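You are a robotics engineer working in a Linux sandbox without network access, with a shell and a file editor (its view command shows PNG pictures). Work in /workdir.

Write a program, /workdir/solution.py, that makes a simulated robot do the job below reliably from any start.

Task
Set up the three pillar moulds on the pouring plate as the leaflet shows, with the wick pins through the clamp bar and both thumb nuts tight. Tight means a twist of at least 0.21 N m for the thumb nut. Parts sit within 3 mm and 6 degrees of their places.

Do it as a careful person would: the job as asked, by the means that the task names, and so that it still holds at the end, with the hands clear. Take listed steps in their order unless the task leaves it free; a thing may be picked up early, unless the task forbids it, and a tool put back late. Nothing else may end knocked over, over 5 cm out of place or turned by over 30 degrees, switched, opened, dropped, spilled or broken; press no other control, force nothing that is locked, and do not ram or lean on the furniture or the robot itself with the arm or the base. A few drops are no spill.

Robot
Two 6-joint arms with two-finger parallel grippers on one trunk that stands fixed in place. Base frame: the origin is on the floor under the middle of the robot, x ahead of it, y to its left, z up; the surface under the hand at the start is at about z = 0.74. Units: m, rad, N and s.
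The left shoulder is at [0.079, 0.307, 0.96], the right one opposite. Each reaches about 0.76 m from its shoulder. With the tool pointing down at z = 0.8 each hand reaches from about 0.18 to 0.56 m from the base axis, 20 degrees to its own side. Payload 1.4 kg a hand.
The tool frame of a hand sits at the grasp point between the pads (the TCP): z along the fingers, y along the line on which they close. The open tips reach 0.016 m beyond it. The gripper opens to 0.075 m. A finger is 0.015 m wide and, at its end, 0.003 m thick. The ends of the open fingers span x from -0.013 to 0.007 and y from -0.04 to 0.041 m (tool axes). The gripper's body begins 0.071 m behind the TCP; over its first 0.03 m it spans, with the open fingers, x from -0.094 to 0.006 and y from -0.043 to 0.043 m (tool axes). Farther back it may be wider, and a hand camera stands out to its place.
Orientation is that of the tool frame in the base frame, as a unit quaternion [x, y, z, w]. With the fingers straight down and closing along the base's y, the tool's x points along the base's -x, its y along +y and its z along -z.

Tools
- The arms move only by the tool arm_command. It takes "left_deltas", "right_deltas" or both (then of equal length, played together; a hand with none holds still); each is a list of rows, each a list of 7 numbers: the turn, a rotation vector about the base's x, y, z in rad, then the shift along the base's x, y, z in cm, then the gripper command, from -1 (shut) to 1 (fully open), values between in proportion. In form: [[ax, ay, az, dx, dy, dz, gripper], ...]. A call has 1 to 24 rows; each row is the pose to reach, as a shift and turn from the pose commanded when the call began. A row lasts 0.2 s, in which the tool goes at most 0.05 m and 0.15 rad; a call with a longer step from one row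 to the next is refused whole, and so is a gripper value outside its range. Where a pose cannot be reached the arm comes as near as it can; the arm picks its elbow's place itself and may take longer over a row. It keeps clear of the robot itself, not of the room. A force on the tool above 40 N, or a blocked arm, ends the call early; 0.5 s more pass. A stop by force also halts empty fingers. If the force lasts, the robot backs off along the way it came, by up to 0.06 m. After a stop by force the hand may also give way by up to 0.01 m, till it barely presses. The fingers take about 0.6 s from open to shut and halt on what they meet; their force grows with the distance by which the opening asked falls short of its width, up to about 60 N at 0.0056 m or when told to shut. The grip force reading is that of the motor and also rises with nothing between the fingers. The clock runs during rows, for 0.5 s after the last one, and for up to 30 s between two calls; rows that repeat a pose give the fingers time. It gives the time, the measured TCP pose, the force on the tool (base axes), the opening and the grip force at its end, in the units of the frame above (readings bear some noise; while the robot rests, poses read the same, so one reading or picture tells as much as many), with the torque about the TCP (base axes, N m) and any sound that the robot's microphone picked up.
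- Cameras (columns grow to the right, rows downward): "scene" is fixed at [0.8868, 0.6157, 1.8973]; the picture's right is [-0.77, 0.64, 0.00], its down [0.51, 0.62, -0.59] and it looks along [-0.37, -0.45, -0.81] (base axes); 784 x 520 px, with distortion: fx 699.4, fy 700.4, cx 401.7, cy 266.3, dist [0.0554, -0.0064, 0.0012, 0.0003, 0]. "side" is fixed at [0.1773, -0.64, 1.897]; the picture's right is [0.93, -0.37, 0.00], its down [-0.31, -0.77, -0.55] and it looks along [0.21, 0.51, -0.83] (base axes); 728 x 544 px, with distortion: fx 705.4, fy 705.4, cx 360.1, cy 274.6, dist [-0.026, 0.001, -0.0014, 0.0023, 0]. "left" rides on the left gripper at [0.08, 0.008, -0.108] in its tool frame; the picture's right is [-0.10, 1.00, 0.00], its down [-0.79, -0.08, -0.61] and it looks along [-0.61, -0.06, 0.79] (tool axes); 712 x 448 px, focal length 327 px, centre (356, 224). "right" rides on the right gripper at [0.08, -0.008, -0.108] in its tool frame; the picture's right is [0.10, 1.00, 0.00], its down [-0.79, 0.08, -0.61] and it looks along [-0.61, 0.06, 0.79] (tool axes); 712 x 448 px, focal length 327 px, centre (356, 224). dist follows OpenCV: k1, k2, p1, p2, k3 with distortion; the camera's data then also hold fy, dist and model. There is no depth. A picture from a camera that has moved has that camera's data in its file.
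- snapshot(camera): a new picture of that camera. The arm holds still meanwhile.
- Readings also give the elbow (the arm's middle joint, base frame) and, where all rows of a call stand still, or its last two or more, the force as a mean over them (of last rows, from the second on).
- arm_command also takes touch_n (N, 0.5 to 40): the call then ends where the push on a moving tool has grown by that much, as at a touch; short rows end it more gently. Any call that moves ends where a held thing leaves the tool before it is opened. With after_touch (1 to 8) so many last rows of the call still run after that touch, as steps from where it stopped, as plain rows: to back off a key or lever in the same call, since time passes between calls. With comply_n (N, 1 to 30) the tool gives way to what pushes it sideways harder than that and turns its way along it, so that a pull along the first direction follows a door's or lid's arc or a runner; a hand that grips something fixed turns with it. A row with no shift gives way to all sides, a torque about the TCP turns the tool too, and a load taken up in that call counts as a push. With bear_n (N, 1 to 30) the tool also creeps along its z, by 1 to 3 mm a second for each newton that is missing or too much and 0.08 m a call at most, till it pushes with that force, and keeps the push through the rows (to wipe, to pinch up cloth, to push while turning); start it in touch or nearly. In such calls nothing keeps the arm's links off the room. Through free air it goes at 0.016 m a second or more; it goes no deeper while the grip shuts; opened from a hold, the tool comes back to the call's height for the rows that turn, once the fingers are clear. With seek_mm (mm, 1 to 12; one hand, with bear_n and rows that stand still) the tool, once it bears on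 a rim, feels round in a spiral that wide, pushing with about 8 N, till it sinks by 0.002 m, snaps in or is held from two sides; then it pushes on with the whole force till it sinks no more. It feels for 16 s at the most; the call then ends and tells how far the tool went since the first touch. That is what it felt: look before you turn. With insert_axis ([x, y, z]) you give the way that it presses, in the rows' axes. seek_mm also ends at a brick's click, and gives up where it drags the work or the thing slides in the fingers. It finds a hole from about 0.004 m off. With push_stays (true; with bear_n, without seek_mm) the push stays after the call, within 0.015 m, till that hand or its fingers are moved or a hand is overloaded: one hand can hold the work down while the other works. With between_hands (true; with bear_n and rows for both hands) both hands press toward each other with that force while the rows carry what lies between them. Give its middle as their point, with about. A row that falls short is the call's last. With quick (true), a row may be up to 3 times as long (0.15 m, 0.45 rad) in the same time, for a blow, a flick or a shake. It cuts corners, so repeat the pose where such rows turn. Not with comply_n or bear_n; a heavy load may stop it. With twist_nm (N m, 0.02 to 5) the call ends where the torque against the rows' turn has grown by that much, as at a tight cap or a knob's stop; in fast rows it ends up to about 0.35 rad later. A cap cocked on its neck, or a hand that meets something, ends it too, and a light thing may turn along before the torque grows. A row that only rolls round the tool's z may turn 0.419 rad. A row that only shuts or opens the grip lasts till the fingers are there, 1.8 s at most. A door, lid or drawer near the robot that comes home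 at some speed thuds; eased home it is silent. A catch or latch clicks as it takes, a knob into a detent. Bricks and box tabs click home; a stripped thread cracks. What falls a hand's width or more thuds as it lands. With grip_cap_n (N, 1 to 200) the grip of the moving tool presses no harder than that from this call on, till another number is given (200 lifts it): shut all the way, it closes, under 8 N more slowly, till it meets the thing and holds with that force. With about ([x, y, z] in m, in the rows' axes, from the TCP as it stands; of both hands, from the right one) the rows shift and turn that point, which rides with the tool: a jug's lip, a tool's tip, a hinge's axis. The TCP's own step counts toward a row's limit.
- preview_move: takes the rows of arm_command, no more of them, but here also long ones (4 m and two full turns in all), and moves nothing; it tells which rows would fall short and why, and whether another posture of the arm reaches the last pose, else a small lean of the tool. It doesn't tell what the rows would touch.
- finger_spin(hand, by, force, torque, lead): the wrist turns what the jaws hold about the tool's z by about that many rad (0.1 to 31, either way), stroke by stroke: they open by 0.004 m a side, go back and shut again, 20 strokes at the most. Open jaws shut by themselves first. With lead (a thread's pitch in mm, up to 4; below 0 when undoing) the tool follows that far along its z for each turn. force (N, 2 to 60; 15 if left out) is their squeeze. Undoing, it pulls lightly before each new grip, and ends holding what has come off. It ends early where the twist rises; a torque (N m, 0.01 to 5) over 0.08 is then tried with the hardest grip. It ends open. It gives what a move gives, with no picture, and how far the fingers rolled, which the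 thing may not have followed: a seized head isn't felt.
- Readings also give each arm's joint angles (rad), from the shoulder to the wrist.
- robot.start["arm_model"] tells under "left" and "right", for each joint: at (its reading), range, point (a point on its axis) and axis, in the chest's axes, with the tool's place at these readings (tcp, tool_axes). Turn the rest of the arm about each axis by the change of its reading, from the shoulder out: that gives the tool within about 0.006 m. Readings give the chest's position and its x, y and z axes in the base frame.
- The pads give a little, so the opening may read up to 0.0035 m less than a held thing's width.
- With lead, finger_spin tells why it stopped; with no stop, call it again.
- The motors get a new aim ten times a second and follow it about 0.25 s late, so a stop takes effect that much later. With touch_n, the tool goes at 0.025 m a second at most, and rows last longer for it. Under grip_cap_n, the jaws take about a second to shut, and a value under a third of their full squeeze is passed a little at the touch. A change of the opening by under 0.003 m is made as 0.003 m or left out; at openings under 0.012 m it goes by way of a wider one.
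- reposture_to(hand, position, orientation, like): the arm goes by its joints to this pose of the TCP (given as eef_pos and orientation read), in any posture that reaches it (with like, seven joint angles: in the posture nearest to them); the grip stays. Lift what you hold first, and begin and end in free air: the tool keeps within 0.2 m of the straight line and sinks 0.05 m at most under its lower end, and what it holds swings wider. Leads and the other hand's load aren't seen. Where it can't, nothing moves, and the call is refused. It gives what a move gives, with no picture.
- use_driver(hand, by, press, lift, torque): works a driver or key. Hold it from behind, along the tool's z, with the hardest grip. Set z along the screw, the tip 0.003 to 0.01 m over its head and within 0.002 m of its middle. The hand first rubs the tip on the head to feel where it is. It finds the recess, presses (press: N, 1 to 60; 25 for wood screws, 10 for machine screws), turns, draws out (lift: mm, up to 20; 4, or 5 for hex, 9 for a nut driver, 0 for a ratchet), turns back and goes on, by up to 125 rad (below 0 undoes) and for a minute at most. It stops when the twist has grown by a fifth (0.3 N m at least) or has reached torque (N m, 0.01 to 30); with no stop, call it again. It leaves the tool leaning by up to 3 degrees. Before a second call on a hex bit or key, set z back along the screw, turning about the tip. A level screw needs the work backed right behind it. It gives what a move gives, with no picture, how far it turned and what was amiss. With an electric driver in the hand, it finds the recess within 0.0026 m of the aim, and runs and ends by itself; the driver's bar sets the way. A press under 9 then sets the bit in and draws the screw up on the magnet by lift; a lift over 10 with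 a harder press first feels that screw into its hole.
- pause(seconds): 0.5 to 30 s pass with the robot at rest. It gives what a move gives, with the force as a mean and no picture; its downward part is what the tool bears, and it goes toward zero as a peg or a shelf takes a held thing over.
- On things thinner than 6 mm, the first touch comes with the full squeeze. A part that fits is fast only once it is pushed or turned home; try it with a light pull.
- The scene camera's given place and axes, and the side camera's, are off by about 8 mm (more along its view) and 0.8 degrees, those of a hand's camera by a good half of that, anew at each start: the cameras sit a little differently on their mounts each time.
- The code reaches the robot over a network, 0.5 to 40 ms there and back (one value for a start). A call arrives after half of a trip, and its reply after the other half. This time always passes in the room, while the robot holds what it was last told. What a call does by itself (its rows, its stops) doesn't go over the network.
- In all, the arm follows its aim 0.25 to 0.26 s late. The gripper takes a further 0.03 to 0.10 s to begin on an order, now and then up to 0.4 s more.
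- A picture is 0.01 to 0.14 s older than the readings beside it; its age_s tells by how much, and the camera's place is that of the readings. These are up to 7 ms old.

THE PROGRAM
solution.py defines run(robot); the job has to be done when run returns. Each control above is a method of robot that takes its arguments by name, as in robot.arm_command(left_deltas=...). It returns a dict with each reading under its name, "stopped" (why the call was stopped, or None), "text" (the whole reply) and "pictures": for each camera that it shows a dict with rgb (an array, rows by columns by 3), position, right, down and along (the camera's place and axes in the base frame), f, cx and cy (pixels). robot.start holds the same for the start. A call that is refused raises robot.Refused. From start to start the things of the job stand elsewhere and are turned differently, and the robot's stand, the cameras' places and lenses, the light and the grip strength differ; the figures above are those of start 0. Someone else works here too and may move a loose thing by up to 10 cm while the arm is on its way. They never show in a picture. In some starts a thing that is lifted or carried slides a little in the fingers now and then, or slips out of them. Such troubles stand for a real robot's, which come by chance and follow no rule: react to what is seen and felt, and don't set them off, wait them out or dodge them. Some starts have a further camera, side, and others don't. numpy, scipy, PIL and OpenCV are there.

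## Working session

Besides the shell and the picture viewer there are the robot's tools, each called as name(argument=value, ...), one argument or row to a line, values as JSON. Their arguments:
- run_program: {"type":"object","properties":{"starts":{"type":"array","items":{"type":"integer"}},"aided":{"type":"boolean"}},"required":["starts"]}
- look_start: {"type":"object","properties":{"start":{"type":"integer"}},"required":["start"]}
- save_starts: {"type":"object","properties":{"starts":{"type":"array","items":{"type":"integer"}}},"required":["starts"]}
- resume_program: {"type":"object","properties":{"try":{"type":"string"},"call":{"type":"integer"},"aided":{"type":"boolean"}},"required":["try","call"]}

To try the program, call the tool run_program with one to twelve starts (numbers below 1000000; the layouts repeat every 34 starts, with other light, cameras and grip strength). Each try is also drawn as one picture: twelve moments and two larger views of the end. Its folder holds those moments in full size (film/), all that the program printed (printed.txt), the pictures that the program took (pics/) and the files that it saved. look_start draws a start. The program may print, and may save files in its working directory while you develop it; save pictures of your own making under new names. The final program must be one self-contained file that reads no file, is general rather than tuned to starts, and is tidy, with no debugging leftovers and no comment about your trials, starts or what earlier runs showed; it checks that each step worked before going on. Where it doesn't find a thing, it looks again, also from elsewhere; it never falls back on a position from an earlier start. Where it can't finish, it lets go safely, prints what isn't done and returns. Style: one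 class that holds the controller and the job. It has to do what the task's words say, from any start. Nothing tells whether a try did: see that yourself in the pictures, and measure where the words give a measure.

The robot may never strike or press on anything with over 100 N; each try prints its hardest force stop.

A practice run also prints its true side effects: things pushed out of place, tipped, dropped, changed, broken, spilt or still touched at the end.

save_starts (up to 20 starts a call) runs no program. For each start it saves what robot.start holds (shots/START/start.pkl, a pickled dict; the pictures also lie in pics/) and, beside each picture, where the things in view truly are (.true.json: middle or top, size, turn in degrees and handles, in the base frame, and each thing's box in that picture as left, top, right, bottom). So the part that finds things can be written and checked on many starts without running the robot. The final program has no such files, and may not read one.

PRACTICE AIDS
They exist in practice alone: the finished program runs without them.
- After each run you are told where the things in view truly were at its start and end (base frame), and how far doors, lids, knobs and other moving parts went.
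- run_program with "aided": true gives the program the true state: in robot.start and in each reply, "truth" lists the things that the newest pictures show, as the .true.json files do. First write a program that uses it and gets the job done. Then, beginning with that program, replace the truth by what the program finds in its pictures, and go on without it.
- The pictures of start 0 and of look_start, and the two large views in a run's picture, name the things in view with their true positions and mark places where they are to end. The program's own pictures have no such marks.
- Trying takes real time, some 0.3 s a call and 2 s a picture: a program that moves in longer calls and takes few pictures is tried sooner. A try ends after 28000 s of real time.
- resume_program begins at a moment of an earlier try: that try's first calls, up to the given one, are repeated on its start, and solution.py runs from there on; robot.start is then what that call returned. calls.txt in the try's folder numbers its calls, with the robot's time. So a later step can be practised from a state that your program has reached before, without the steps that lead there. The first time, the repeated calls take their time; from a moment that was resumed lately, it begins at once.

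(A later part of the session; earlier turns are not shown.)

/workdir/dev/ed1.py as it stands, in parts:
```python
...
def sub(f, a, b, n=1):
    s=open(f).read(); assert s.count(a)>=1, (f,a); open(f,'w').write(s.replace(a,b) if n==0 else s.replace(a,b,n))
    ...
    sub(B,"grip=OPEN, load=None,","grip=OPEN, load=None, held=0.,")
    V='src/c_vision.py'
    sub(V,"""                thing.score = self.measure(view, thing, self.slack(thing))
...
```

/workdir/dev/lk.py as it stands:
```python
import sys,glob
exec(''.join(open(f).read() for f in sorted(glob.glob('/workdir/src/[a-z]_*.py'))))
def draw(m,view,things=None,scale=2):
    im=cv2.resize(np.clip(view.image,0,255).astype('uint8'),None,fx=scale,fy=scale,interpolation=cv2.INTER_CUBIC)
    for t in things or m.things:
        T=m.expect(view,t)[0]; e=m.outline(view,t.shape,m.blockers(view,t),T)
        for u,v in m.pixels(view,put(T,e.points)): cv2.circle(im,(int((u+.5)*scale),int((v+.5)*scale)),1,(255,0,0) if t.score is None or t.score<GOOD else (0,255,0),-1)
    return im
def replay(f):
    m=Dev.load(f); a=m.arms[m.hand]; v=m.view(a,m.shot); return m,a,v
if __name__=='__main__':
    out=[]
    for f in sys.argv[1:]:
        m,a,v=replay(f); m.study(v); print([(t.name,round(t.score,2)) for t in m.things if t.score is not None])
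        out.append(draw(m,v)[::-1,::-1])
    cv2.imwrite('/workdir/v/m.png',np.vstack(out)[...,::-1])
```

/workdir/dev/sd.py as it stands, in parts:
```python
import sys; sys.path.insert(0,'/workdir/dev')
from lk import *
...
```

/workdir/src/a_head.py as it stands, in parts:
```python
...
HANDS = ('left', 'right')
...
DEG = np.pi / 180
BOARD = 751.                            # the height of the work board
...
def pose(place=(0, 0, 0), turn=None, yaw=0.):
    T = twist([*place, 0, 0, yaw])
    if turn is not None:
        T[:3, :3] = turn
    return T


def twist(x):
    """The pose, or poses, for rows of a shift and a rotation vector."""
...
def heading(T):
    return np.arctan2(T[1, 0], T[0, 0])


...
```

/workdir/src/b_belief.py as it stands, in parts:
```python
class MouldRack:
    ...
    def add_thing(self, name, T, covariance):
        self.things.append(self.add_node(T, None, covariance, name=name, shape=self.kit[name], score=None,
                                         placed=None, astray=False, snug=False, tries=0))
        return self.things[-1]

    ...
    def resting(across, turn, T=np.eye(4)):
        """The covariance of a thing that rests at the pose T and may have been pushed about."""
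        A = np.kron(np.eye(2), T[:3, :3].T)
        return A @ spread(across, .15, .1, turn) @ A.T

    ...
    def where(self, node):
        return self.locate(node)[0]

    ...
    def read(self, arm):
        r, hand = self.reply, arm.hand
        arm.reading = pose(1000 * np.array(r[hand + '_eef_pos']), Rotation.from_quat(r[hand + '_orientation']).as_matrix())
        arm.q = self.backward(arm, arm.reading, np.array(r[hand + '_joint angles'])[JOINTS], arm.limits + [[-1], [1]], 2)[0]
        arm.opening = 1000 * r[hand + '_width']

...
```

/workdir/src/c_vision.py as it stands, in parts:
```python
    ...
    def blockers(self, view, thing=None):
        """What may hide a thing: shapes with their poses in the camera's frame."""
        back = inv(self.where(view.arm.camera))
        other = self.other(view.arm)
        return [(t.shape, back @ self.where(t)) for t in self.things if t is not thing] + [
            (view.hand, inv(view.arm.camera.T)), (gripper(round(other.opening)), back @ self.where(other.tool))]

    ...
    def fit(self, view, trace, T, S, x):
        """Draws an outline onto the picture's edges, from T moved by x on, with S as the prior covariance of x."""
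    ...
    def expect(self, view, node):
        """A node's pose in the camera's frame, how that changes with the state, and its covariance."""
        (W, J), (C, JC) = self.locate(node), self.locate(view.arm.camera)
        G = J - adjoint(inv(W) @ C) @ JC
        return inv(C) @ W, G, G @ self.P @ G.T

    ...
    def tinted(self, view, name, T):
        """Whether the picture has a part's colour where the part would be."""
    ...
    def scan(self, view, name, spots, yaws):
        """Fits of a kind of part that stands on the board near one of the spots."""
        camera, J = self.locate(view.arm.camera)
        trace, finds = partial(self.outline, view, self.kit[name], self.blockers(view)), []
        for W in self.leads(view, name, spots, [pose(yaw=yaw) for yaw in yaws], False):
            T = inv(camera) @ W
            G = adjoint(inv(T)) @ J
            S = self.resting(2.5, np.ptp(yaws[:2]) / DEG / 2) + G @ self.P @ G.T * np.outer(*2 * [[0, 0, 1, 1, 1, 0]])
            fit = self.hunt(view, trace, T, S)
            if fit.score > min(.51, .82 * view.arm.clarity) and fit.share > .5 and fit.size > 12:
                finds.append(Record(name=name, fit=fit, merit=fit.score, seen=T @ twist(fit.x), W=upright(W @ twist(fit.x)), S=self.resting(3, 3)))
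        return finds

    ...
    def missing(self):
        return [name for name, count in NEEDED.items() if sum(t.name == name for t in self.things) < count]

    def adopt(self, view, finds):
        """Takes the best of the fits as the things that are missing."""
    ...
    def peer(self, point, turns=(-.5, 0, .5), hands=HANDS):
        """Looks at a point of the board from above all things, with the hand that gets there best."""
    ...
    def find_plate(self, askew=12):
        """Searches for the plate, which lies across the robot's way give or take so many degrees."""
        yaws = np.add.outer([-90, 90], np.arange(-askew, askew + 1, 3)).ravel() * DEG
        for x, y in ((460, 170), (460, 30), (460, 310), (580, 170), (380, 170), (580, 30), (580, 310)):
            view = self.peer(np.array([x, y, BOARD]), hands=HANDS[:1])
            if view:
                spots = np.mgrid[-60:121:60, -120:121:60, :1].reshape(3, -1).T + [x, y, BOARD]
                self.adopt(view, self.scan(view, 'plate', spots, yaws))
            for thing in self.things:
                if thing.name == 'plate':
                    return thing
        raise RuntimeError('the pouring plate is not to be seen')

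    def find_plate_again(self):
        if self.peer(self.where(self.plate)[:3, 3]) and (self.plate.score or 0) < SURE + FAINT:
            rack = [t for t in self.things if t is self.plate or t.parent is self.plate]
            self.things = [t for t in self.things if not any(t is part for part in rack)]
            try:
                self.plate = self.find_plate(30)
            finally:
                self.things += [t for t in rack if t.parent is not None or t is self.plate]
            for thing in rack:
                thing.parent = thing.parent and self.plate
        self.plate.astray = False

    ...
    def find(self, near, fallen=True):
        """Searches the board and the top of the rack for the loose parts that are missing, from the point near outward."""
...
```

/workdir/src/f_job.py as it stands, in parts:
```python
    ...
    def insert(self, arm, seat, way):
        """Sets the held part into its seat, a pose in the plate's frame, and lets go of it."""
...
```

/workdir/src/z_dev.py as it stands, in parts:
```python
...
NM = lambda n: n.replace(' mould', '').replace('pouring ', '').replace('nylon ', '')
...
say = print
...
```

```bash
cd /workdir; cat > dev/se.py <<'E'
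import sys; sys.path.insert(0,'/workdir/dev')
from lk import *
ims=[]
for f in sys.argv[1:]:
    m,a,v=replay(f); yaws=np.add.outer([-90,90],np.arange(-12,13,3)).ravel()*DEG
    pl=[x for x in m.truth if NM(x['name'])=='plate'][0]
    h=m.hunt; log=[]
    def hunt(view,tr,T,S):
        x=h(view,tr,T,S); W=m.where(a.camera)@T@twist(x.x); log.append((round(float(x.score),2),round(x.share,2),(W[:2,3]-1000*np.array(pl['centre'][:2])).round().tolist(),round(heading(W)/DEG))); return x
    m.hunt=hunt
    m.scan(v,'plate',np.mgrid[-60:121:60,-120:121:60,:1].reshape(3,-1).T+[460,170,BOARD],yaws); say(log)
    t=m.add_thing('plate',pose([*(1000*np.array(pl['centre'][:2])),BOARD],yaw=pl['yaw']*DEG),m.resting(5,2))
    T,G,S=m.expect(v,t); tr=partial(m.outline,v,t.shape,m.blockers(v,t)); x=h(v,tr,T,S); say('true',x.score,x.share,x.x[:3],x.x[3:]/DEG,m.tinted(v,'plate',T))
    ims.append(draw(m,v,None,1)[::-1,::-1])
cv2.imwrite('v/m.png',np.hstack(ims)[...,::-1])
E
python3 dev/se.py runs/048_start11/lk_3.pkl runs/048_start13/lk_3.pkl
```

```text
[(0.63, np.float64(0.42), [-4.0, -3.0], -90), (0.62, np.float64(0.43), [-4.0, -3.0], -90), (0.51, np.float64(0.42), [-10.0, -3.0], 92), (0.3, np.float64(0.73), [195.0, -126.0], 88), (0.31, np.float64(0.73), [190.0, -113.0], 89), (0.31, np.float64(0.79), [167.0, -116.0], -88), (0.28, np.float64(0.78), [175.0, -110.0], -103), (0.32, np.float64(0.75), [183.0, -130.0], 86)]
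true 0.6287306195594975 0.4248062015503876 [ 2.64 -4.76  0.97] [-0.49 -0.74  1.5 ] True
[(0.54, np.float64(0.56), [8.0, -13.0], -86), (0.54, np.float64(0.57), [8.0, -13.0], -86), (0.49, np.float64(0.52), [1.0, -10.0], -84), (0.28, np.float64(0.84), [12.0, -90.0], -85), (0.24, np.float64(0.86), [15.0, -91.0], 93), (0.39, np.float64(0.63), [14.0, -12.0], -92), (0.21, np.float64(0.74), [182.0, -106.0], -102), (0.26, np.float64(0.86), [30.0, -88.0], -76)]
true 0.5461407830851258 0.5449010654490106 [11.66  4.91  7.38] [ 2.   -0.04  4.35] True
```

View /workdir/v/m.png

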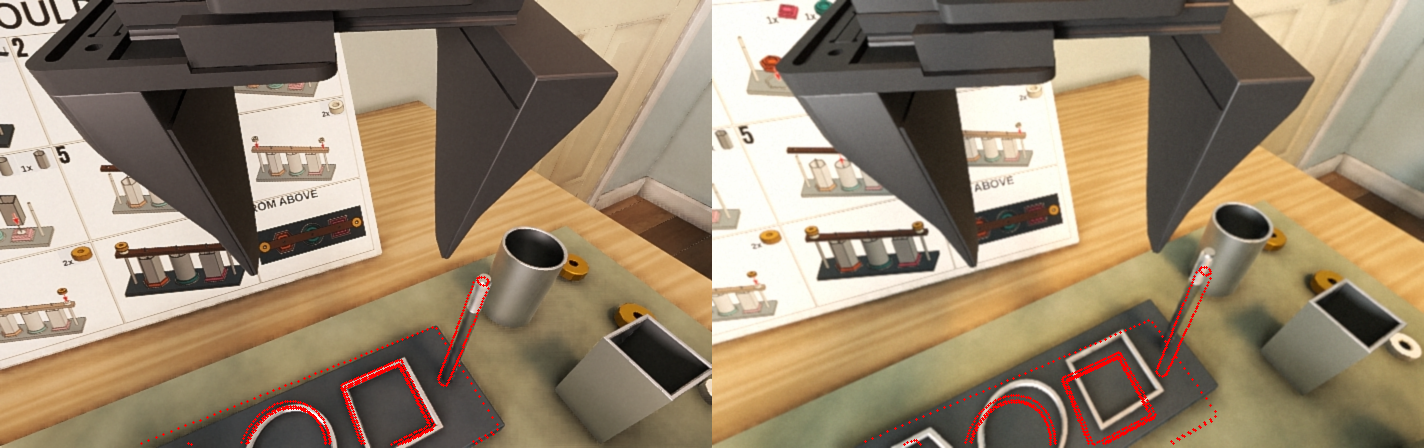

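```bash
cd /workdir; python3 - <<'E'
import sys; sys.path.insert(0,'dev')
from ed1 import sub
V='src/c_vision.py'
s=open(V).read(); i=s.index("        yaws = np.add.outer([-90, 90]"); j=s.index("    def find_plate_again(")
s=s[:i]+'''        def fits(point, spots):
            view = self.peer(point, hands=HANDS[:1])
            yaws = np.add.outer([-90, 90], np.arange(-askew, askew + 1, 3)) * DEG
            return view, [find for way in yaws if view for find in self.scan(view, 'plate', point + spots, way)]

        for x, y in ((460, 170), (460, 310), (460, 30), (580, 170), (380, 170), (580, 310), (580, 30)):
            finds = fits(np.array([x, y, BOARD]), np.mgrid[-60:121:60, -120:121:60, :1].reshape(3, -1).T)[1]
            if finds:
                self.adopt(*fits(max(finds, key=lambda find: find.merit).W[:3, 3], np.zeros((1, 3))))
            if 'plate' not in self.missing():
                return self.things[-1]
        raise RuntimeError('the pouring plate is not to be seen')

'''+s[j:]
open(V,'w').write(s)
sub(V,"if fit.score > min(.51, .82 * view.arm.clarity) and fit.share > .5 and fit.size > 12:","if fit.score > min(.51, .82 * view.arm.clarity) and fit.share > (.35 if name == 'plate' else .5) and fit.size > 12:")
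E
python3 dev/fake.py 10 | cut -c1-250; dev/mk.sh dev/x2.py
```

```text
10 [557. 148.] pull 64 calls 336 t 680.4 cpu 38 ppL0 rsL0 hsL0 ssL20 wpL0 wpL10 wpL30 htL10 stL30 rtL50 cbL0 ccL20 ccR30 tnL50 tnR30 ~L10/150 ~L30/120 ~L10/150 ~L30/120 ~L10/150
```

run_program(
  starts=[39,40,44,48,50,51,57,66,34,62,42,55],
  aided=true,
)

```text
start 39: the program ran to its end; ended at 1083 s after 626 calls; force stops 0; side effects: none; picture: runs/049_start39/film.png
truly, at the start (base frame, m): pouring plate middle [0.56, 0.182, 0.822], turned -91.0 degrees; hexagon seal middle [0.503, 0.413, 0.761], turned -91.0 degrees; wick pin middle [0.604, 0.502, 0.805], turned -91.0 degrees; hexagon mould tube middle [0.397, -0.045, 0.793], turned -91.0 degrees; round seal middle [0.403, 0.415, 0.761], turned -91.0 degrees; wick pin middle [0.504, 0.503, 0.805], turned -91.0 degrees; round mould tube middle [0.597, -0.048, 0.793], turned -91.0 degrees; square seal middle [0.603, 0.412, 0.761], turned -91.0 degrees; wick pin middle [0.404, 0.505, 0.805], turned -91.0 degrees; square mould tube middle [0.497, -0.047, 0.793], turned -91.0 degrees; clamp bar middle [0.41, 0.184, 0.757], turned -91.0 degrees; nylon collar middle [0.395, -0.135, 0.755], turned -91.0 degrees; nylon collar middle [0.46, -0.136, 0.755], turned -91.0 degrees; thumb nut middle [0.53, -0.137, 0.758], turned -91.0 degrees; thumb nut middle [0.6, -0.138, 0.758], turned -91.0 degrees; pillar mould work board middle [0.5, 0.183, 0.745], turned -91.0 degrees
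truly, at the end (base frame, m): pouring plate middle [0.521, 0.183, 0.822], turned -90.0 degrees; hexagon seal middle [0.522, 0.261, 0.773], turned -90.0 degrees; wick pin middle [0.521, 0.105, 0.829], turned -138.0 degrees; hexagon mould tube middle [0.522, 0.261, 0.817], turned -91.0 degrees; round seal middle [0.521, 0.183, 0.773], turned -43.0 degrees; wick pin middle [0.521, 0.184, 0.829], turned -125.0 degrees; round mould tube middle [0.521, 0.183, 0.817], turned -71.0 degrees; square seal middle [0.521, 0.105, 0.773], turned -91.0 degrees; wick pin middle [0.522, 0.262, 0.829], turned -162.0 degrees; square mould tube middle [0.521, 0.105, 0.817], turned -91.0 degrees; clamp bar middle [0.521, 0.183, 0.866], turned -90.0 degrees; nylon collar middle [0.522, 0.313, 0.876], turned -42.0 degrees; nylon collar middle [0.521, 0.053, 0.876], turned -76.0 degrees; thumb nut middle [0.521, 0.313, 0.888], turned -41.0 degrees; thumb nut middle [0.521, 0.053, 0.888], turned -48.0 degrees

start 40: the program ran to its end; ended at 1270 s after 665 calls; force stops 0; side effects: none; picture: runs/049_start40/film.png
truly, at the start (base frame, m): pouring plate middle [0.551, 0.145, 0.822], turned -92.0 degrees; hexagon seal middle [0.497, 0.377, 0.761], turned -92.0 degrees; wick pin middle [0.6, 0.464, 0.805], turned -92.0 degrees; hexagon mould tube middle [0.384, -0.08, 0.793], turned -92.0 degrees; round seal middle [0.397, 0.379, 0.761], turned -92.0 degrees; wick pin middle [0.5, 0.466, 0.805], turned -92.0 degrees; round mould tube middle [0.584, -0.086, 0.793], turned -92.0 degrees; square seal middle [0.597, 0.374, 0.761], turned -92.0 degrees; wick pin middle [0.4, 0.469, 0.805], turned -92.0 degrees; square mould tube middle [0.484, -0.083, 0.793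], turned -92.0 degrees; clamp bar middle [0.418, 0.151, 0.757], turned -103.0 degrees; nylon collar middle [0.381, -0.17, 0.755], turned -92.0 degrees; nylon collar middle [0.446, -0.172, 0.755], turned -92.0 degrees; thumb nut middle [0.516, -0.174, 0.758], turned -92.0 degrees; thumb nut middle [0.586, -0.176, 0.758], turned -92.0 degrees; pillar mould work board middle [0.491, 0.147, 0.745], turned -92.0 degrees
truly, at the end (base frame, m): pouring plate middle [0.507, 0.146, 0.822], turned -92.0 degrees; hexagon seal middle [0.508, 0.224, 0.773], turned -152.0 degrees; wick pin middle [0.504, 0.068, 0.829], turned -136.0 degrees; hexagon mould tube middle [0.508, 0.224, 0.817], turned -93.0 degrees; round seal middle [0.506, 0.146, 0.773], turned 165.0 degrees; wick pin middle [0.506, 0.146, 0.829], turned -126.0 degrees; round mould tube middle [0.506, 0.146, 0.817], turned -106.0 degrees; square seal middle [0.504, 0.067, 0.773], turned -92.0 degrees; wick pin middle [0.508, 0.224, 0.829], turned 140.0 degrees; square mould tube middle [0.504, 0.068, 0.817], turned -92.0 degrees; clamp bar middle [0.506, 0.145, 0.866], turned 88.0 degrees; nylon collar middle [0.51, 0.276, 0.876], turned -32.0 degrees; nylon collar middle [0.503, 0.016, 0.876], turned -76.0 degrees; thumb nut middle [0.51, 0.276, 0.888], turned -115.0 degrees; thumb nut middle [0.503, 0.016, 0.888], turned -31.0 degrees
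TROUBLE 49 the round tube is not where it was
TROUBLE 270 the round tube is not where it was

start 44: the program ran to its end; ended at 1074 s after 623 calls; force stops 0; side effects: none; picture: runs/049_start44/film.png
truly, at the start (base frame, m): pouring plate middle [0.557, 0.148, 0.822], turned -93.0 degrees; hexagon seal middle [0.508, 0.38, 0.761], turned -93.0 degrees; wick pin middle [0.612, 0.466, 0.805], turned -93.0 degrees; hexagon mould tube middle [0.386, -0.074, 0.793], turned -93.0 degrees; round seal middle [0.408, 0.385, 0.761], turned -93.0 degrees; wick pin middle [0.512, 0.47, 0.805], turned -93.0 degrees; round mould tube middle [0.586, -0.084, 0.793], turned -93.0 degrees; square seal middle [0.608, 0.376, 0.761], turned -93.0 degrees; wick pin middle [0.412, 0.475, 0.805], turned -93.0 degrees; square mould tube middle [0.486, -0.079, 0.793], turned -93.0 degrees; clamp bar middle [0.407, 0.155, 0.757], turned -93.0 degrees; nylon collar middle [0.382, -0.164, 0.755], turned -93.0 degrees; nylon collar middle [0.446, -0.167, 0.755], turned -93.0 degrees; thumb nut middle [0.516, -0.171, 0.758], turned -93.0 degrees; thumb nut middle [0.586, -0.174, 0.758], turned -93.0 degrees; pillar mould work board middle [0.497, 0.151, 0.745], turned -93.0 degrees
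truly, at the end (base frame, m): pouring plate middle [0.499, 0.152, 0.822], turned -92.0 degrees; hexagon seal middle [0.501, 0.229, 0.773], turned -92.0 degrees; wick pin middle [0.495, 0.074, 0.829], turned -142.0 degrees; hexagon mould tube middle [0.502, 0.229, 0.817], turned -33.0 degrees; round seal middle [0.499, 0.152, 0.773], turned -44.0 degrees; wick pin middle [0.499, 0.152, 0.829], turned -140.0 degrees; round mould tube middle [0.499, 0.152, 0.817], turned -79.0 degrees; square seal middle [0.496, 0.073, 0.773], turned -93.0 degrees; wick pin middle [0.501, 0.23, 0.829], turned -166.0 degrees; square mould tube middle [0.496, 0.073, 0.817], turned -93.0 degrees; clamp bar middle [0.499, 0.151, 0.866], turned -92.0 degrees; nylon collar middle [0.504, 0.281, 0.876], turned -42.0 degrees; nylon collar middle [0.494, 0.022, 0.876], turned -79.0 degrees; thumb nut middle [0.504, 0.281, 0.888], turned -67.0 degrees; thumb nut middle [0.494, 0.022, 0.888], turned -44.0 degrees

start 48: the program ran to its end; ended at 1080 s after 638 calls; force stops 0; side effects: none; picture: runs/049_start48/film.png
truly, at the start (base frame, m): pouring plate middle [0.563, 0.041, 0.822], turned -91.0 degrees; hexagon seal middle [0.507, 0.272, 0.761], turned -91.0 degrees; wick pin middle [0.609, 0.36, 0.805], turned -91.0 degrees; hexagon mould tube middle [0.398, -0.186, 0.793], turned -91.0 degrees; round seal middle [0.407, 0.274, 0.761], turned -91.0 degrees; wick pin middle [0.509, 0.362, 0.805], turned -91.0 degrees; round mould tube middle [0.598, -0.19, 0.793], turned -91.0 degrees; square seal middle [0.607, 0.27, 0.761], turned -91.0 degrees; wick pin middle [0.409, 0.364, 0.805], turned -91.0 degrees; square mould tube middle [0.498, -0.188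, 0.793], turned -91.0 degrees; clamp bar middle [0.413, 0.044, 0.757], turned -91.0 degrees; nylon collar middle [0.397, -0.276, 0.755], turned -91.0 degrees; nylon collar middle [0.462, -0.277, 0.755], turned -91.0 degrees; thumb nut middle [0.532, -0.278, 0.758], turned -91.0 degrees; thumb nut middle [0.602, -0.28, 0.758], turned -91.0 degrees; pillar mould work board middle [0.503, 0.042, 0.745], turned -91.0 degrees
truly, at the end (base frame, m): pouring plate middle [0.518, 0.042, 0.822], turned -90.0 degrees; hexagon seal middle [0.518, 0.12, 0.773], turned -91.0 degrees; wick pin middle [0.517, -0.036, 0.829], turned -134.0 degrees; hexagon mould tube middle [0.518, 0.12, 0.817], turned -32.0 degrees; round seal middle [0.518, 0.042, 0.773], turned -110.0 degrees; wick pin middle [0.517, 0.042, 0.829], turned -129.0 degrees; round mould tube middle [0.517, 0.041, 0.817], turned -85.0 degrees; square seal middle [0.517, -0.036, 0.773], turned -90.0 degrees; wick pin middle [0.518, 0.12, 0.829], turned -89.0 degrees; square mould tube middle [0.517, -0.036, 0.817], turned -91.0 degrees; clamp bar middle [0.517, 0.041, 0.866], turned -90.0 degrees; nylon collar middle [0.518, 0.172, 0.876], turned -52.0 degrees; nylon collar middle [0.518, -0.088, 0.876], turned -64.0 degrees; thumb nut middle [0.518, 0.172, 0.888], turned -83.0 degrees; thumb nut middle [0.517, -0.088, 0.888], turned -32.0 degrees
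TROUBLE 33 the left arm was stopped

start 50: the program ran to its end; ended at 1209 s after 669 calls; force stops 0; side effects: none; picture: runs/049_start50/film.png
truly, at the start (base frame, m): pouring plate middle [0.552, 0.281, 0.822], turned -89.0 degrees; hexagon seal middle [0.486, 0.509, 0.761], turned -89.0 degrees; wick pin middle [0.584, 0.602, 0.805], turned -89.0 degrees; hexagon mould tube middle [0.398, 0.047, 0.793], turned -89.0 degrees; round seal middle [0.386, 0.506, 0.761], turned -89.0 degrees; wick pin middle [0.484, 0.599, 0.805], turned -89.0 degrees; round mould tube middle [0.598, 0.052, 0.793], turned -89.0 degrees; square seal middle [0.586, 0.512, 0.761], turned -89.0 degrees; wick pin middle [0.384, 0.596, 0.805], turned -89.0 degrees; square mould tube middle [0.498, 0.049, 0.793], turned -89.0 degrees; clamp bar middle [0.43, 0.312, 0.757], turned -84.0 degrees; nylon collar middle [0.401, -0.043, 0.755], turned -89.0 degrees; nylon collar middle [0.465, -0.042, 0.755], turned -89.0 degrees; thumb nut middle [0.535, -0.04, 0.758], turned -89.0 degrees; thumb nut middle [0.605, -0.038, 0.758], turned -89.0 degrees
truly, at the end (base frame, m): pouring plate middle [0.495, 0.28, 0.822], turned -87.0 degrees; hexagon seal middle [0.492, 0.358, 0.773], turned -87.0 degrees; wick pin middle [0.499, 0.202, 0.829], turned -126.0 degrees; hexagon mould tube middle [0.492, 0.358, 0.817], turned -87.0 degrees; round seal middle [0.495, 0.279, 0.773], turned 145.0 degrees; wick pin middle [0.494, 0.279, 0.829], turned -110.0 degrees; round mould tube middle [0.495, 0.279, 0.817], turned -71.0 degrees; square seal middle [0.499, 0.201, 0.773], turned -87.0 degrees; wick pin middle [0.492, 0.358, 0.829], turned -171.0 degrees;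 square mould tube middle [0.499, 0.201, 0.817], turned -88.0 degrees; clamp bar middle [0.495, 0.28, 0.866], turned 93.0 degrees; nylon collar middle [0.489, 0.409, 0.876], turned -29.0 degrees; nylon collar middle [0.501, 0.15, 0.876], turned -58.0 degrees; thumb nut middle [0.489, 0.41, 0.888], turned -128.0 degrees; thumb nut middle [0.501, 0.15, 0.888], turned -45.0 degrees; pillar mould work board middle [0.492, 0.279, 0.745], turned -89.0 degrees
TROUBLE 33 the clamp bar cannot be put down
TROUBLE 35 the clamp bar is not where it was
TROUBLE 63 the plate stands too far off
TROUBLE 90 the round seal slipped out of the fingers
TROUBLE 126 the hexagon seal is not where it was

start 51: the program ran to its end; ended at 1112 s after 665 calls; force stops 0; side effects: none; picture: runs/049_start51/film.png
truly, at the start (base frame, m): pouring plate middle [0.553, 0.275, 0.822], turned -90.0 degrees; hexagon seal middle [0.491, 0.504, 0.761], turned -90.0 degrees; wick pin middle [0.59, 0.595, 0.805], turned -90.0 degrees; hexagon mould tube middle [0.394, 0.043, 0.793], turned -90.0 degrees; round seal middle [0.391, 0.503, 0.761], turned -90.0 degrees; wick pin middle [0.49, 0.594, 0.805], turned -90.0 degrees; round mould tube middle [0.594, 0.045, 0.793], turned -90.0 degrees; square seal middle [0.591, 0.505, 0.761], turned -90.0 degrees; wick pin middle [0.39, 0.593, 0.805], turned -90.0 degrees; square mould tube middle [0.494, 0.044, 0.793], turned -90.0 degrees; clamp bar middle [0.466, 0.279, 0.757], turned 91.0 degrees; nylon collar middle [0.395, -0.047, 0.755], turned -90.0 degrees; nylon collar middle [0.46, -0.046, 0.755], turned -90.0 degrees; thumb nut middle [0.53, -0.046, 0.758], turned -90.0 degrees; thumb nut middle [0.6, -0.045,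 0.758], turned -90.0 degrees; pillar mould work board middle [0.493, 0.274, 0.745], turned -90.0 degrees
truly, at the end (base frame, m): pouring plate middle [0.525, 0.275, 0.822], turned -89.0 degrees; hexagon seal middle [0.525, 0.354, 0.773], turned -89.0 degrees; wick pin middle [0.526, 0.197, 0.829], turned -128.0 degrees; hexagon mould tube middle [0.525, 0.354, 0.817], turned -90.0 degrees; round seal middle [0.525, 0.275, 0.773], turned -61.0 degrees; wick pin middle [0.525, 0.276, 0.829], turned -129.0 degrees; round mould tube middle [0.524, 0.276, 0.817], turned -63.0 degrees; square seal middle [0.526, 0.197, 0.773], turned -90.0 degrees; wick pin middle [0.525, 0.354, 0.829], turned 177.0 degrees; square mould tube middle [0.526, 0.197, 0.817], turned -90.0 degrees; clamp bar middle [0.525, 0.275, 0.866], turned 91.0 degrees; nylon collar middle [0.524, 0.405, 0.876], turned -30.0 degrees; nylon collar middle [0.526, 0.145, 0.876], turned -54.0 degrees; thumb nut middle [0.524, 0.405, 0.888], turned -128.0 degrees; thumb nut middle [0.527, 0.145, 0.888], turned -53.0 degrees; pillar mould work board middle [0.492, 0.274, 0.745], turned -90.0 degrees
TROUBLE 42 the square tube is not where it was
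TROUBLE 295 the clamp bar slipped out of the fingers

start 57: the program ran to its end; ended at 1108 s after 646 calls; force stops 0; side effects: none; picture: runs/049_start57/film.png
truly, at the start (base frame, m): pouring plate middle [0.564, 0.295, 0.822], turned -92.0 degrees; hexagon seal middle [0.511, 0.526, 0.761], turned -92.0 degrees; wick pin middle [0.614, 0.613, 0.805], turned -92.0 degrees; hexagon mould tube middle [0.398, 0.069, 0.793], turned -92.0 degrees; round seal middle [0.411, 0.529, 0.761], turned -92.0 degrees; wick pin middle [0.514, 0.616, 0.805], turned -92.0 degrees; round mould tube middle [0.598, 0.064, 0.793], turned -92.0 degrees; square seal middle [0.611, 0.524, 0.761], turned -92.0 degrees; wick pin middle [0.414, 0.619, 0.805], turned -92.0 degrees; square mould tube middle [0.498, 0.067, 0.793], turned -92.0 degrees; clamp bar middle [0.441, 0.269, 0.757], turned -73.0 degrees; nylon collar middle [0.395, -0.021, 0.755], turned -92.0 degrees; nylon collar middle [0.46, -0.022, 0.755], turned -92.0 degrees; thumb nut middle [0.53, -0.024, 0.758], turned -92.0 degrees; thumb nut middle [0.6, -0.026, 0.758], turned -92.0 degrees; pillar mould work board middle [0.504, 0.296, 0.745], turned -92.0 degrees
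truly, at the end (base frame, m): pouring plate middle [0.516, 0.296, 0.822], turned -92.0 degrees; hexagon seal middle [0.519, 0.374, 0.773], turned -92.0 degrees; wick pin middle [0.513, 0.218, 0.829], turned -115.0 degrees; hexagon mould tube middle [0.519, 0.374, 0.817], turned -33.0 degrees; round seal middle [0.516, 0.297, 0.773], turned -67.0 degrees; wick pin middle [0.516, 0.297, 0.829], turned -132.0 degrees; round mould tube middle [0.516, 0.297, 0.817], turned -81.0 degrees; square seal middle [0.514, 0.218, 0.773], turned -92.0 degrees; wick pin middle [0.519, 0.373, 0.829], turned 179.0 degrees; square mould tube middle [0.514, 0.218, 0.817], turned -93.0 degrees; clamp bar middle [0.517, 0.296, 0.866], turned -92.0 degrees; nylon collar middle [0.522, 0.426, 0.876], turned -43.0 degrees; nylon collar middle [0.513, 0.166, 0.876], turned -77.0 degrees; thumb nut middle [0.521, 0.426, 0.888], turned -60.0 degrees; thumb nut middle [0.512, 0.166, 0.888], turned -39.0 degrees; pillar mould work board middle [0.504, 0.297, 0.745], turned -92.0 degrees
TROUBLE 61 the plate stands too far off

start 66: the program ran to its end; ended at 958 s after 481 calls; force stops 0; side effects: none; picture: runs/049_start66/film.png
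truly, at the start (base frame, m): pouring plate middle [0.508, 0.28, 0.822], turned -90.0 degrees; hexagon seal middle [0.448, 0.51, 0.761], turned -90.0 degrees; wick pin middle [0.548, 0.6, 0.805], turned -90.0 degrees; hexagon mould tube middle [0.348, 0.05, 0.793], turned -90.0 degrees; round seal middle [0.348, 0.51, 0.761], turned -90.0 degrees; wick pin middle [0.448, 0.6, 0.805], turned -90.0 degrees; round mould tube middle [0.548, 0.05, 0.793], turned -90.0 degrees; square seal middle [0.548, 0.51, 0.761], turned -90.0 degrees; wick pin middle [0.348, 0.6, 0.805], turned -90.0 degrees; square mould tube middle [0.448, 0.05, 0.793], turned -90.0 degrees; clamp bar middle [0.358, 0.28, 0.757], turned -90.0 degrees; nylon collar middle [0.348, -0.04, 0.755], turned -90.0 degrees; nylon collar middle [0.413, -0.04, 0.755], turned -90.0 degrees; thumb nut middle [0.483, -0.04, 0.758], turned -90.0 degrees; thumb nut middle [0.553, -0.04, 0.758], turned -90.0 degrees; pillar mould work board middle [0.448, 0.28, 0.745], turned -90.0 degrees
truly, at the end (base frame, m): pouring plate middle [0.496, 0.28, 0.822], turned -90.0 degrees; hexagon seal middle [0.496, 0.359, 0.773], turned -150.0 degrees; wick pin middle [0.542, 0.204, 0.782], turned -85.0 degrees; hexagon mould tube middle [0.496, 0.359, 0.817], turned -90.0 degrees; round seal middle [0.496, 0.281, 0.773], turned -66.0 degrees; wick pin middle [0.496, 0.281, 0.829], turned -132.0 degrees; round mould tube middle [0.548, 0.05, 0.793], turned -90.0 degrees; square seal middle [0.497, 0.202, 0.773], turned -90.0 degrees; wick pin middle [0.496, 0.359, 0.829], turned 178.0 degrees; square mould tube middle [0.413, 0.25, 0.778], turned -180.0 degrees; clamp bar middle [0.358, 0.28, 0.757], turned -90.0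 degrees; nylon collar middle [0.348, -0.04, 0.755], turned -90.0 degrees; nylon collar middle [0.413, -0.04, 0.755], turned -90.0 degrees; thumb nut middle [0.483, -0.04, 0.758], turned -90.0 degrees; thumb nut middle [0.553, -0.04, 0.758], turned -90.0 degrees; pillar mould work board middle [0.448, 0.28, 0.745], turned -90.0 degrees
TROUBLE 23 the round tube is not where it was
TROUBLE 272 the square tube does not go home
TROUBLE 311 the square tube does not go home
TROUBLE 349 the square tube does not go home
TROUBLE 390 the square tube does not go home
TROUBLE 433 the square tube does not go home
TROUBLE 473 the left arm was stopped
FAILED square tube at the square pocket the square tube is stuck

start 34: the program ran to its end; ended at 1070 s after 615 calls; force stops 0; side effects: none; picture: runs/049_start34/film.png
truly, at the start (base frame, m): pouring plate middle [0.514, 0.046, 0.822], turned -89.0 degrees; hexagon seal middle [0.45, 0.274, 0.761], turned -89.0 degrees; wick pin middle [0.548, 0.366, 0.805], turned -89.0 degrees; hexagon mould tube middle [0.359, -0.187, 0.793], turned -89.0 degrees; round seal middle [0.35, 0.272, 0.761], turned -89.0 degrees; wick pin middle [0.448, 0.364, 0.805], turned -89.0 degrees; round mould tube middle [0.559, -0.184, 0.793], turned -89.0 degrees; square seal middle [0.55, 0.276, 0.761], turned -89.0 degrees; wick pin middle [0.348, 0.362, 0.805], turned -89.0 degrees; square mould tube middle [0.459, -0.186, 0.793], turned -89.0 degrees; clamp bar middle [0.371, 0.065, 0.757], turned -98.0 degrees; nylon collar middle [0.36, -0.277, 0.755], turned -89.0 degrees; nylon collar middle [0.425, -0.276, 0.755], turned -89.0 degrees; thumb nut middle [0.495, -0.275, 0.758], turned -89.0 degrees; thumb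 nut middle [0.565, -0.274, 0.758], turned -89.0 degrees; lavender pane middle [0.603, 0.57, 0.807], turned -90.0 degrees
truly, at the end (base frame, m): pouring plate middle [0.514, 0.046, 0.822], turned -89.0 degrees; hexagon seal middle [0.513, 0.124, 0.773], turned -89.0 degrees; wick pin middle [0.515, -0.032, 0.829], turned -129.0 degrees; hexagon mould tube middle [0.513, 0.124, 0.817], turned 31.0 degrees; round seal middle [0.514, 0.046, 0.773], turned -109.0 degrees; wick pin middle [0.514, 0.046, 0.829], turned -133.0 degrees; round mould tube middle [0.513, 0.047, 0.817], turned -88.0 degrees; square seal middle [0.515, -0.032, 0.773], turned -90.0 degrees; wick pin middle [0.512, 0.124, 0.829], turned -144.0 degrees; square mould tube middle [0.515, -0.032, 0.817], turned -90.0 degrees; clamp bar middle [0.515, 0.046, 0.866], turned -89.0 degrees; nylon collar middle [0.512, 0.176, 0.876], turned -94.0 degrees; nylon collar middle [0.517, -0.084, 0.876], turned -77.0 degrees; thumb nut middle [0.512, 0.176, 0.888], turned -69.0 degrees; thumb nut middle [0.516, -0.084, 0.888], turned -48.0 degrees; lavender pane middle [0.603, 0.57, 0.807], turned -90.0 degrees

start 62: the program ran to its end; ended at 1207 s after 636 calls; force stops 0; side effects: none; picture: runs/049_start62/film.png
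truly, at the start (base frame, m): pouring plate middle [0.508, 0.08, 0.822], turned -90.0 degrees; hexagon seal middle [0.448, 0.31, 0.761], turned -90.0 degrees; wick pin middle [0.548, 0.4, 0.805], turned -90.0 degrees; hexagon mould tube middle [0.348, -0.15, 0.793], turned -90.0 degrees; round seal middle [0.348, 0.31, 0.761], turned -90.0 degrees; wick pin middle [0.448, 0.4, 0.805], turned -90.0 degrees; round mould tube middle [0.548, -0.15, 0.793], turned -90.0 degrees; square seal middle [0.548, 0.31, 0.761], turned -90.0 degrees; wick pin middle [0.348, 0.4, 0.805], turned -90.0 degrees; square mould tube middle [0.448, -0.15, 0.793], turned -90.0 degrees; clamp bar middle [0.358, 0.08, 0.757], turned -90.0 degrees; nylon collar middle [0.348, -0.24, 0.755], turned -90.0 degrees; nylon collar middle [0.413, -0.24, 0.755], turned -90.0 degrees; thumb nut middle [0.483, -0.24, 0.758], turned -90.0 degrees; thumb nut middle [0.553, -0.24, 0.758], turned -90.0 degrees; pillar mould work board middle [0.448, 0.08, 0.745], turned -90.0 degrees
truly, at the end (base frame, m): pouring plate middle [0.508, 0.08, 0.822], turned -90.0 degrees; hexagon seal middle [0.508, 0.158, 0.773], turned -151.0 degrees; wick pin middle [0.508, 0.001, 0.829], turned -141.0 degrees; hexagon mould tube middle [0.508, 0.158, 0.817], turned 30.0 degrees; round seal middle [0.507, 0.08, 0.773], turned -112.0 degrees; wick pin middle [0.507, 0.08, 0.829], turned -123.0 degrees; round mould tube middle [0.507, 0.08, 0.817], turned -90.0 degrees; square seal middle [0.508, 0.002, 0.773], turned -91.0 degrees; wick pin middle [0.509, 0.159, 0.829], turned -154.0 degrees; square mould tube middle [0.508, 0.002, 0.817], turned -91.0 degrees; clamp bar middle [0.508, 0.08, 0.866], turned -90.0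 degrees; nylon collar middle [0.509, 0.21, 0.876], turned -44.0 degrees; nylon collar middle [0.508, -0.05, 0.876], turned -76.0 degrees; thumb nut middle [0.509, 0.21, 0.888], turned -114.0 degrees; thumb nut middle [0.508, -0.05, 0.888], turned -42.0 degrees; lavender pane middle [0.603, 0.57, 0.807], turned -90.0 degrees

start 42: the program ran to its end; ended at 1129 s after 620 calls; force stops 0; side effects: none; picture: runs/049_start42/film.png
truly, at the start (base frame, m): pouring plate middle [0.507, 0.189, 0.822], turned -91.0 degrees; hexagon seal middle [0.451, 0.42, 0.761], turned -91.0 degrees; wick pin middle [0.553, 0.508, 0.805], turned -91.0 degrees; hexagon mould tube middle [0.342, -0.038, 0.793], turned -91.0 degrees; round seal middle [0.351, 0.422, 0.761], turned -91.0 degrees; wick pin middle [0.453, 0.51, 0.805], turned -91.0 degrees; round mould tube middle [0.542, -0.042, 0.793], turned -91.0 degrees; square seal middle [0.551, 0.418, 0.761], turned -91.0 degrees; wick pin middle [0.353, 0.512, 0.805], turned -91.0 degrees; square mould tube middle [0.442, -0.04, 0.793], turned -91.0 degrees; clamp bar middle [0.352, 0.224, 0.757], turned -100.0 degrees; nylon collar middle [0.34, -0.128, 0.755], turned -91.0 degrees; nylon collar middle [0.405, -0.129, 0.755], turned -91.0 degrees; thumb nut middle [0.475, -0.13, 0.758], turned -91.0 degrees; thumb nut middle [0.545, -0.132, 0.758], turned -91.0 degrees; pillar mould work board middle [0.447, 0.19, 0.745], turned -91.0 degrees
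truly, at the end (base frame, m): pouring plate middle [0.506, 0.189, 0.822], turned -91.0 degrees; hexagon seal middle [0.508, 0.267, 0.773], turned -151.0 degrees; wick pin middle [0.503, 0.111, 0.829], turned -141.0 degrees; hexagon mould tube middle [0.508, 0.267, 0.817], turned -91.0 degrees; round seal middle [0.505, 0.189, 0.773], turned -64.0 degrees; wick pin middle [0.505, 0.189, 0.829], turned -142.0 degrees; round mould tube middle [0.505, 0.189, 0.817], turned -75.0 degrees; square seal middle [0.504, 0.11, 0.773], turned -91.0 degrees; wick pin middle [0.507, 0.267, 0.829], turned 141.0 degrees; square mould tube middle [0.504, 0.11, 0.817], turned -92.0 degrees; clamp bar middle [0.505, 0.189, 0.866], turned 89.0 degrees; nylon collar middle [0.508, 0.319, 0.876], turned -29.0 degrees; nylon collar middle [0.503, 0.059, 0.876], turned -77.0 degrees; thumb nut middle [0.509, 0.319, 0.888], turned -131.0 degrees; thumb nut middle [0.503, 0.059, 0.888], turned -49.0 degrees; pillar mould work board middle [0.447, 0.19, 0.745], turned -91.0 degrees
TROUBLE 82 something has been moved

start 55: the program ran to its end; ended at 418 s after 218 calls; force stops 0; side effects: none; picture: runs/049_start55/film.png
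truly, at the start (base frame, m): pouring plate middle [0.455, 0.129, 0.822], turned -89.0 degrees; hexagon seal middle [0.391, 0.358, 0.761], turned -89.0 degrees; wick pin middle [0.49, 0.45, 0.805], turned -89.0 degrees; hexagon mould tube middle [0.3, -0.104, 0.793], turned -89.0 degrees; round seal middle [0.291, 0.356, 0.761], turned -89.0 degrees; wick pin middle [0.39, 0.448, 0.805], turned -89.0 degrees; round mould tube middle [0.5, -0.1, 0.793], turned -89.0 degrees; square seal middle [0.491, 0.36, 0.761], turned -89.0 degrees; wick pin middle [0.29, 0.446, 0.805], turned -89.0 degrees; square mould tube middle [0.4, -0.102, 0.793], turned -89.0 degrees; clamp bar middle [0.305, 0.126, 0.757], turned -89.0 degrees; nylon collar middle [0.301, -0.194, 0.755], turned -89.0 degrees; nylon collar middle [0.366, -0.193, 0.755], turned -89.0 degrees; thumb nut middle [0.436, -0.191, 0.758], turned -89.0 degrees; thumb nut middle [0.506, -0.19, 0.758], turned -89.0 degrees; lavender pane middle [0.553, 0.62, 0.807], turned -90.0 degrees
truly, at the end (base frame, m): pouring plate middle [0.455, 0.129, 0.822], turned -89.0 degrees; hexagon seal middle [0.455, 0.207, 0.773], turned -149.0 degrees; wick pin middle [0.455, 0.129, 0.829], turned -136.0 degrees; hexagon mould tube middle [0.3, -0.104, 0.793], turned -89.0 degrees; round seal middle [0.455, 0.129, 0.773], turned 161.0 degrees; wick pin middle [0.455, 0.208, 0.829], turned 150.0 degrees; round mould tube middle [0.5, -0.1, 0.793], turned -89.0 degrees; square seal middle [0.457, 0.051, 0.773], turned -180.0 degrees; wick pin middle [0.459, 0.166, 0.769], turned -114.0 degrees; square mould tube middle [0.4, -0.102, 0.793], turned -89.0 degrees; clamp bar middle [0.305, 0.126, 0.757], turned -89.0 degrees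; nylon collar middle [0.301, -0.194, 0.755], turned -89.0 degrees; nylon collar middle [0.366, -0.193, 0.755], turned -89.0 degrees; thumb nut middle [0.436, -0.191, 0.758], turned -89.0 degrees; thumb nut middle [0.506, -0.19, 0.758], turned -89.0 degrees; lavender pane middle [0.553, 0.62, 0.807], turned -90.0 degrees
TROUBLE 93 the square seal does not sit in its place
TROUBLE 151 the wick pin slipped out of the fingers
TROUBLE 215 the wick pin is out of reach
TROUBLE 216 the wick pin is out of reach
TROUBLE 216 the wick pin is out of reach
TROUBLE 216 the wick pin is out of reach
TROUBLE 216 the wick pin is out of reach
TROUBLE 216 the wick pin is out of reach
TROUBLE 216 the wick pin is out of reach
FAILED wick pin at the square pocket the wick pin is out of reach
```

```bash
cd /workdir; wc -l src/*.py; ls runs | tail -15; nproc
```

```text
  317 src/a_head.py
  157 src/b_belief.py
  437 src/c_vision.py
  189 src/d_motion.py
   74 src/e_plan.py
  390 src/f_job.py
  214 src/z_dev.py
 1778 total
048_start3
048_start30
048_start4
049_start34
049_start39
049_start40
049_start42
049_start44
049_start48
049_start50
049_start51
049_start55
049_start57
049_start62
049_start66
2
```

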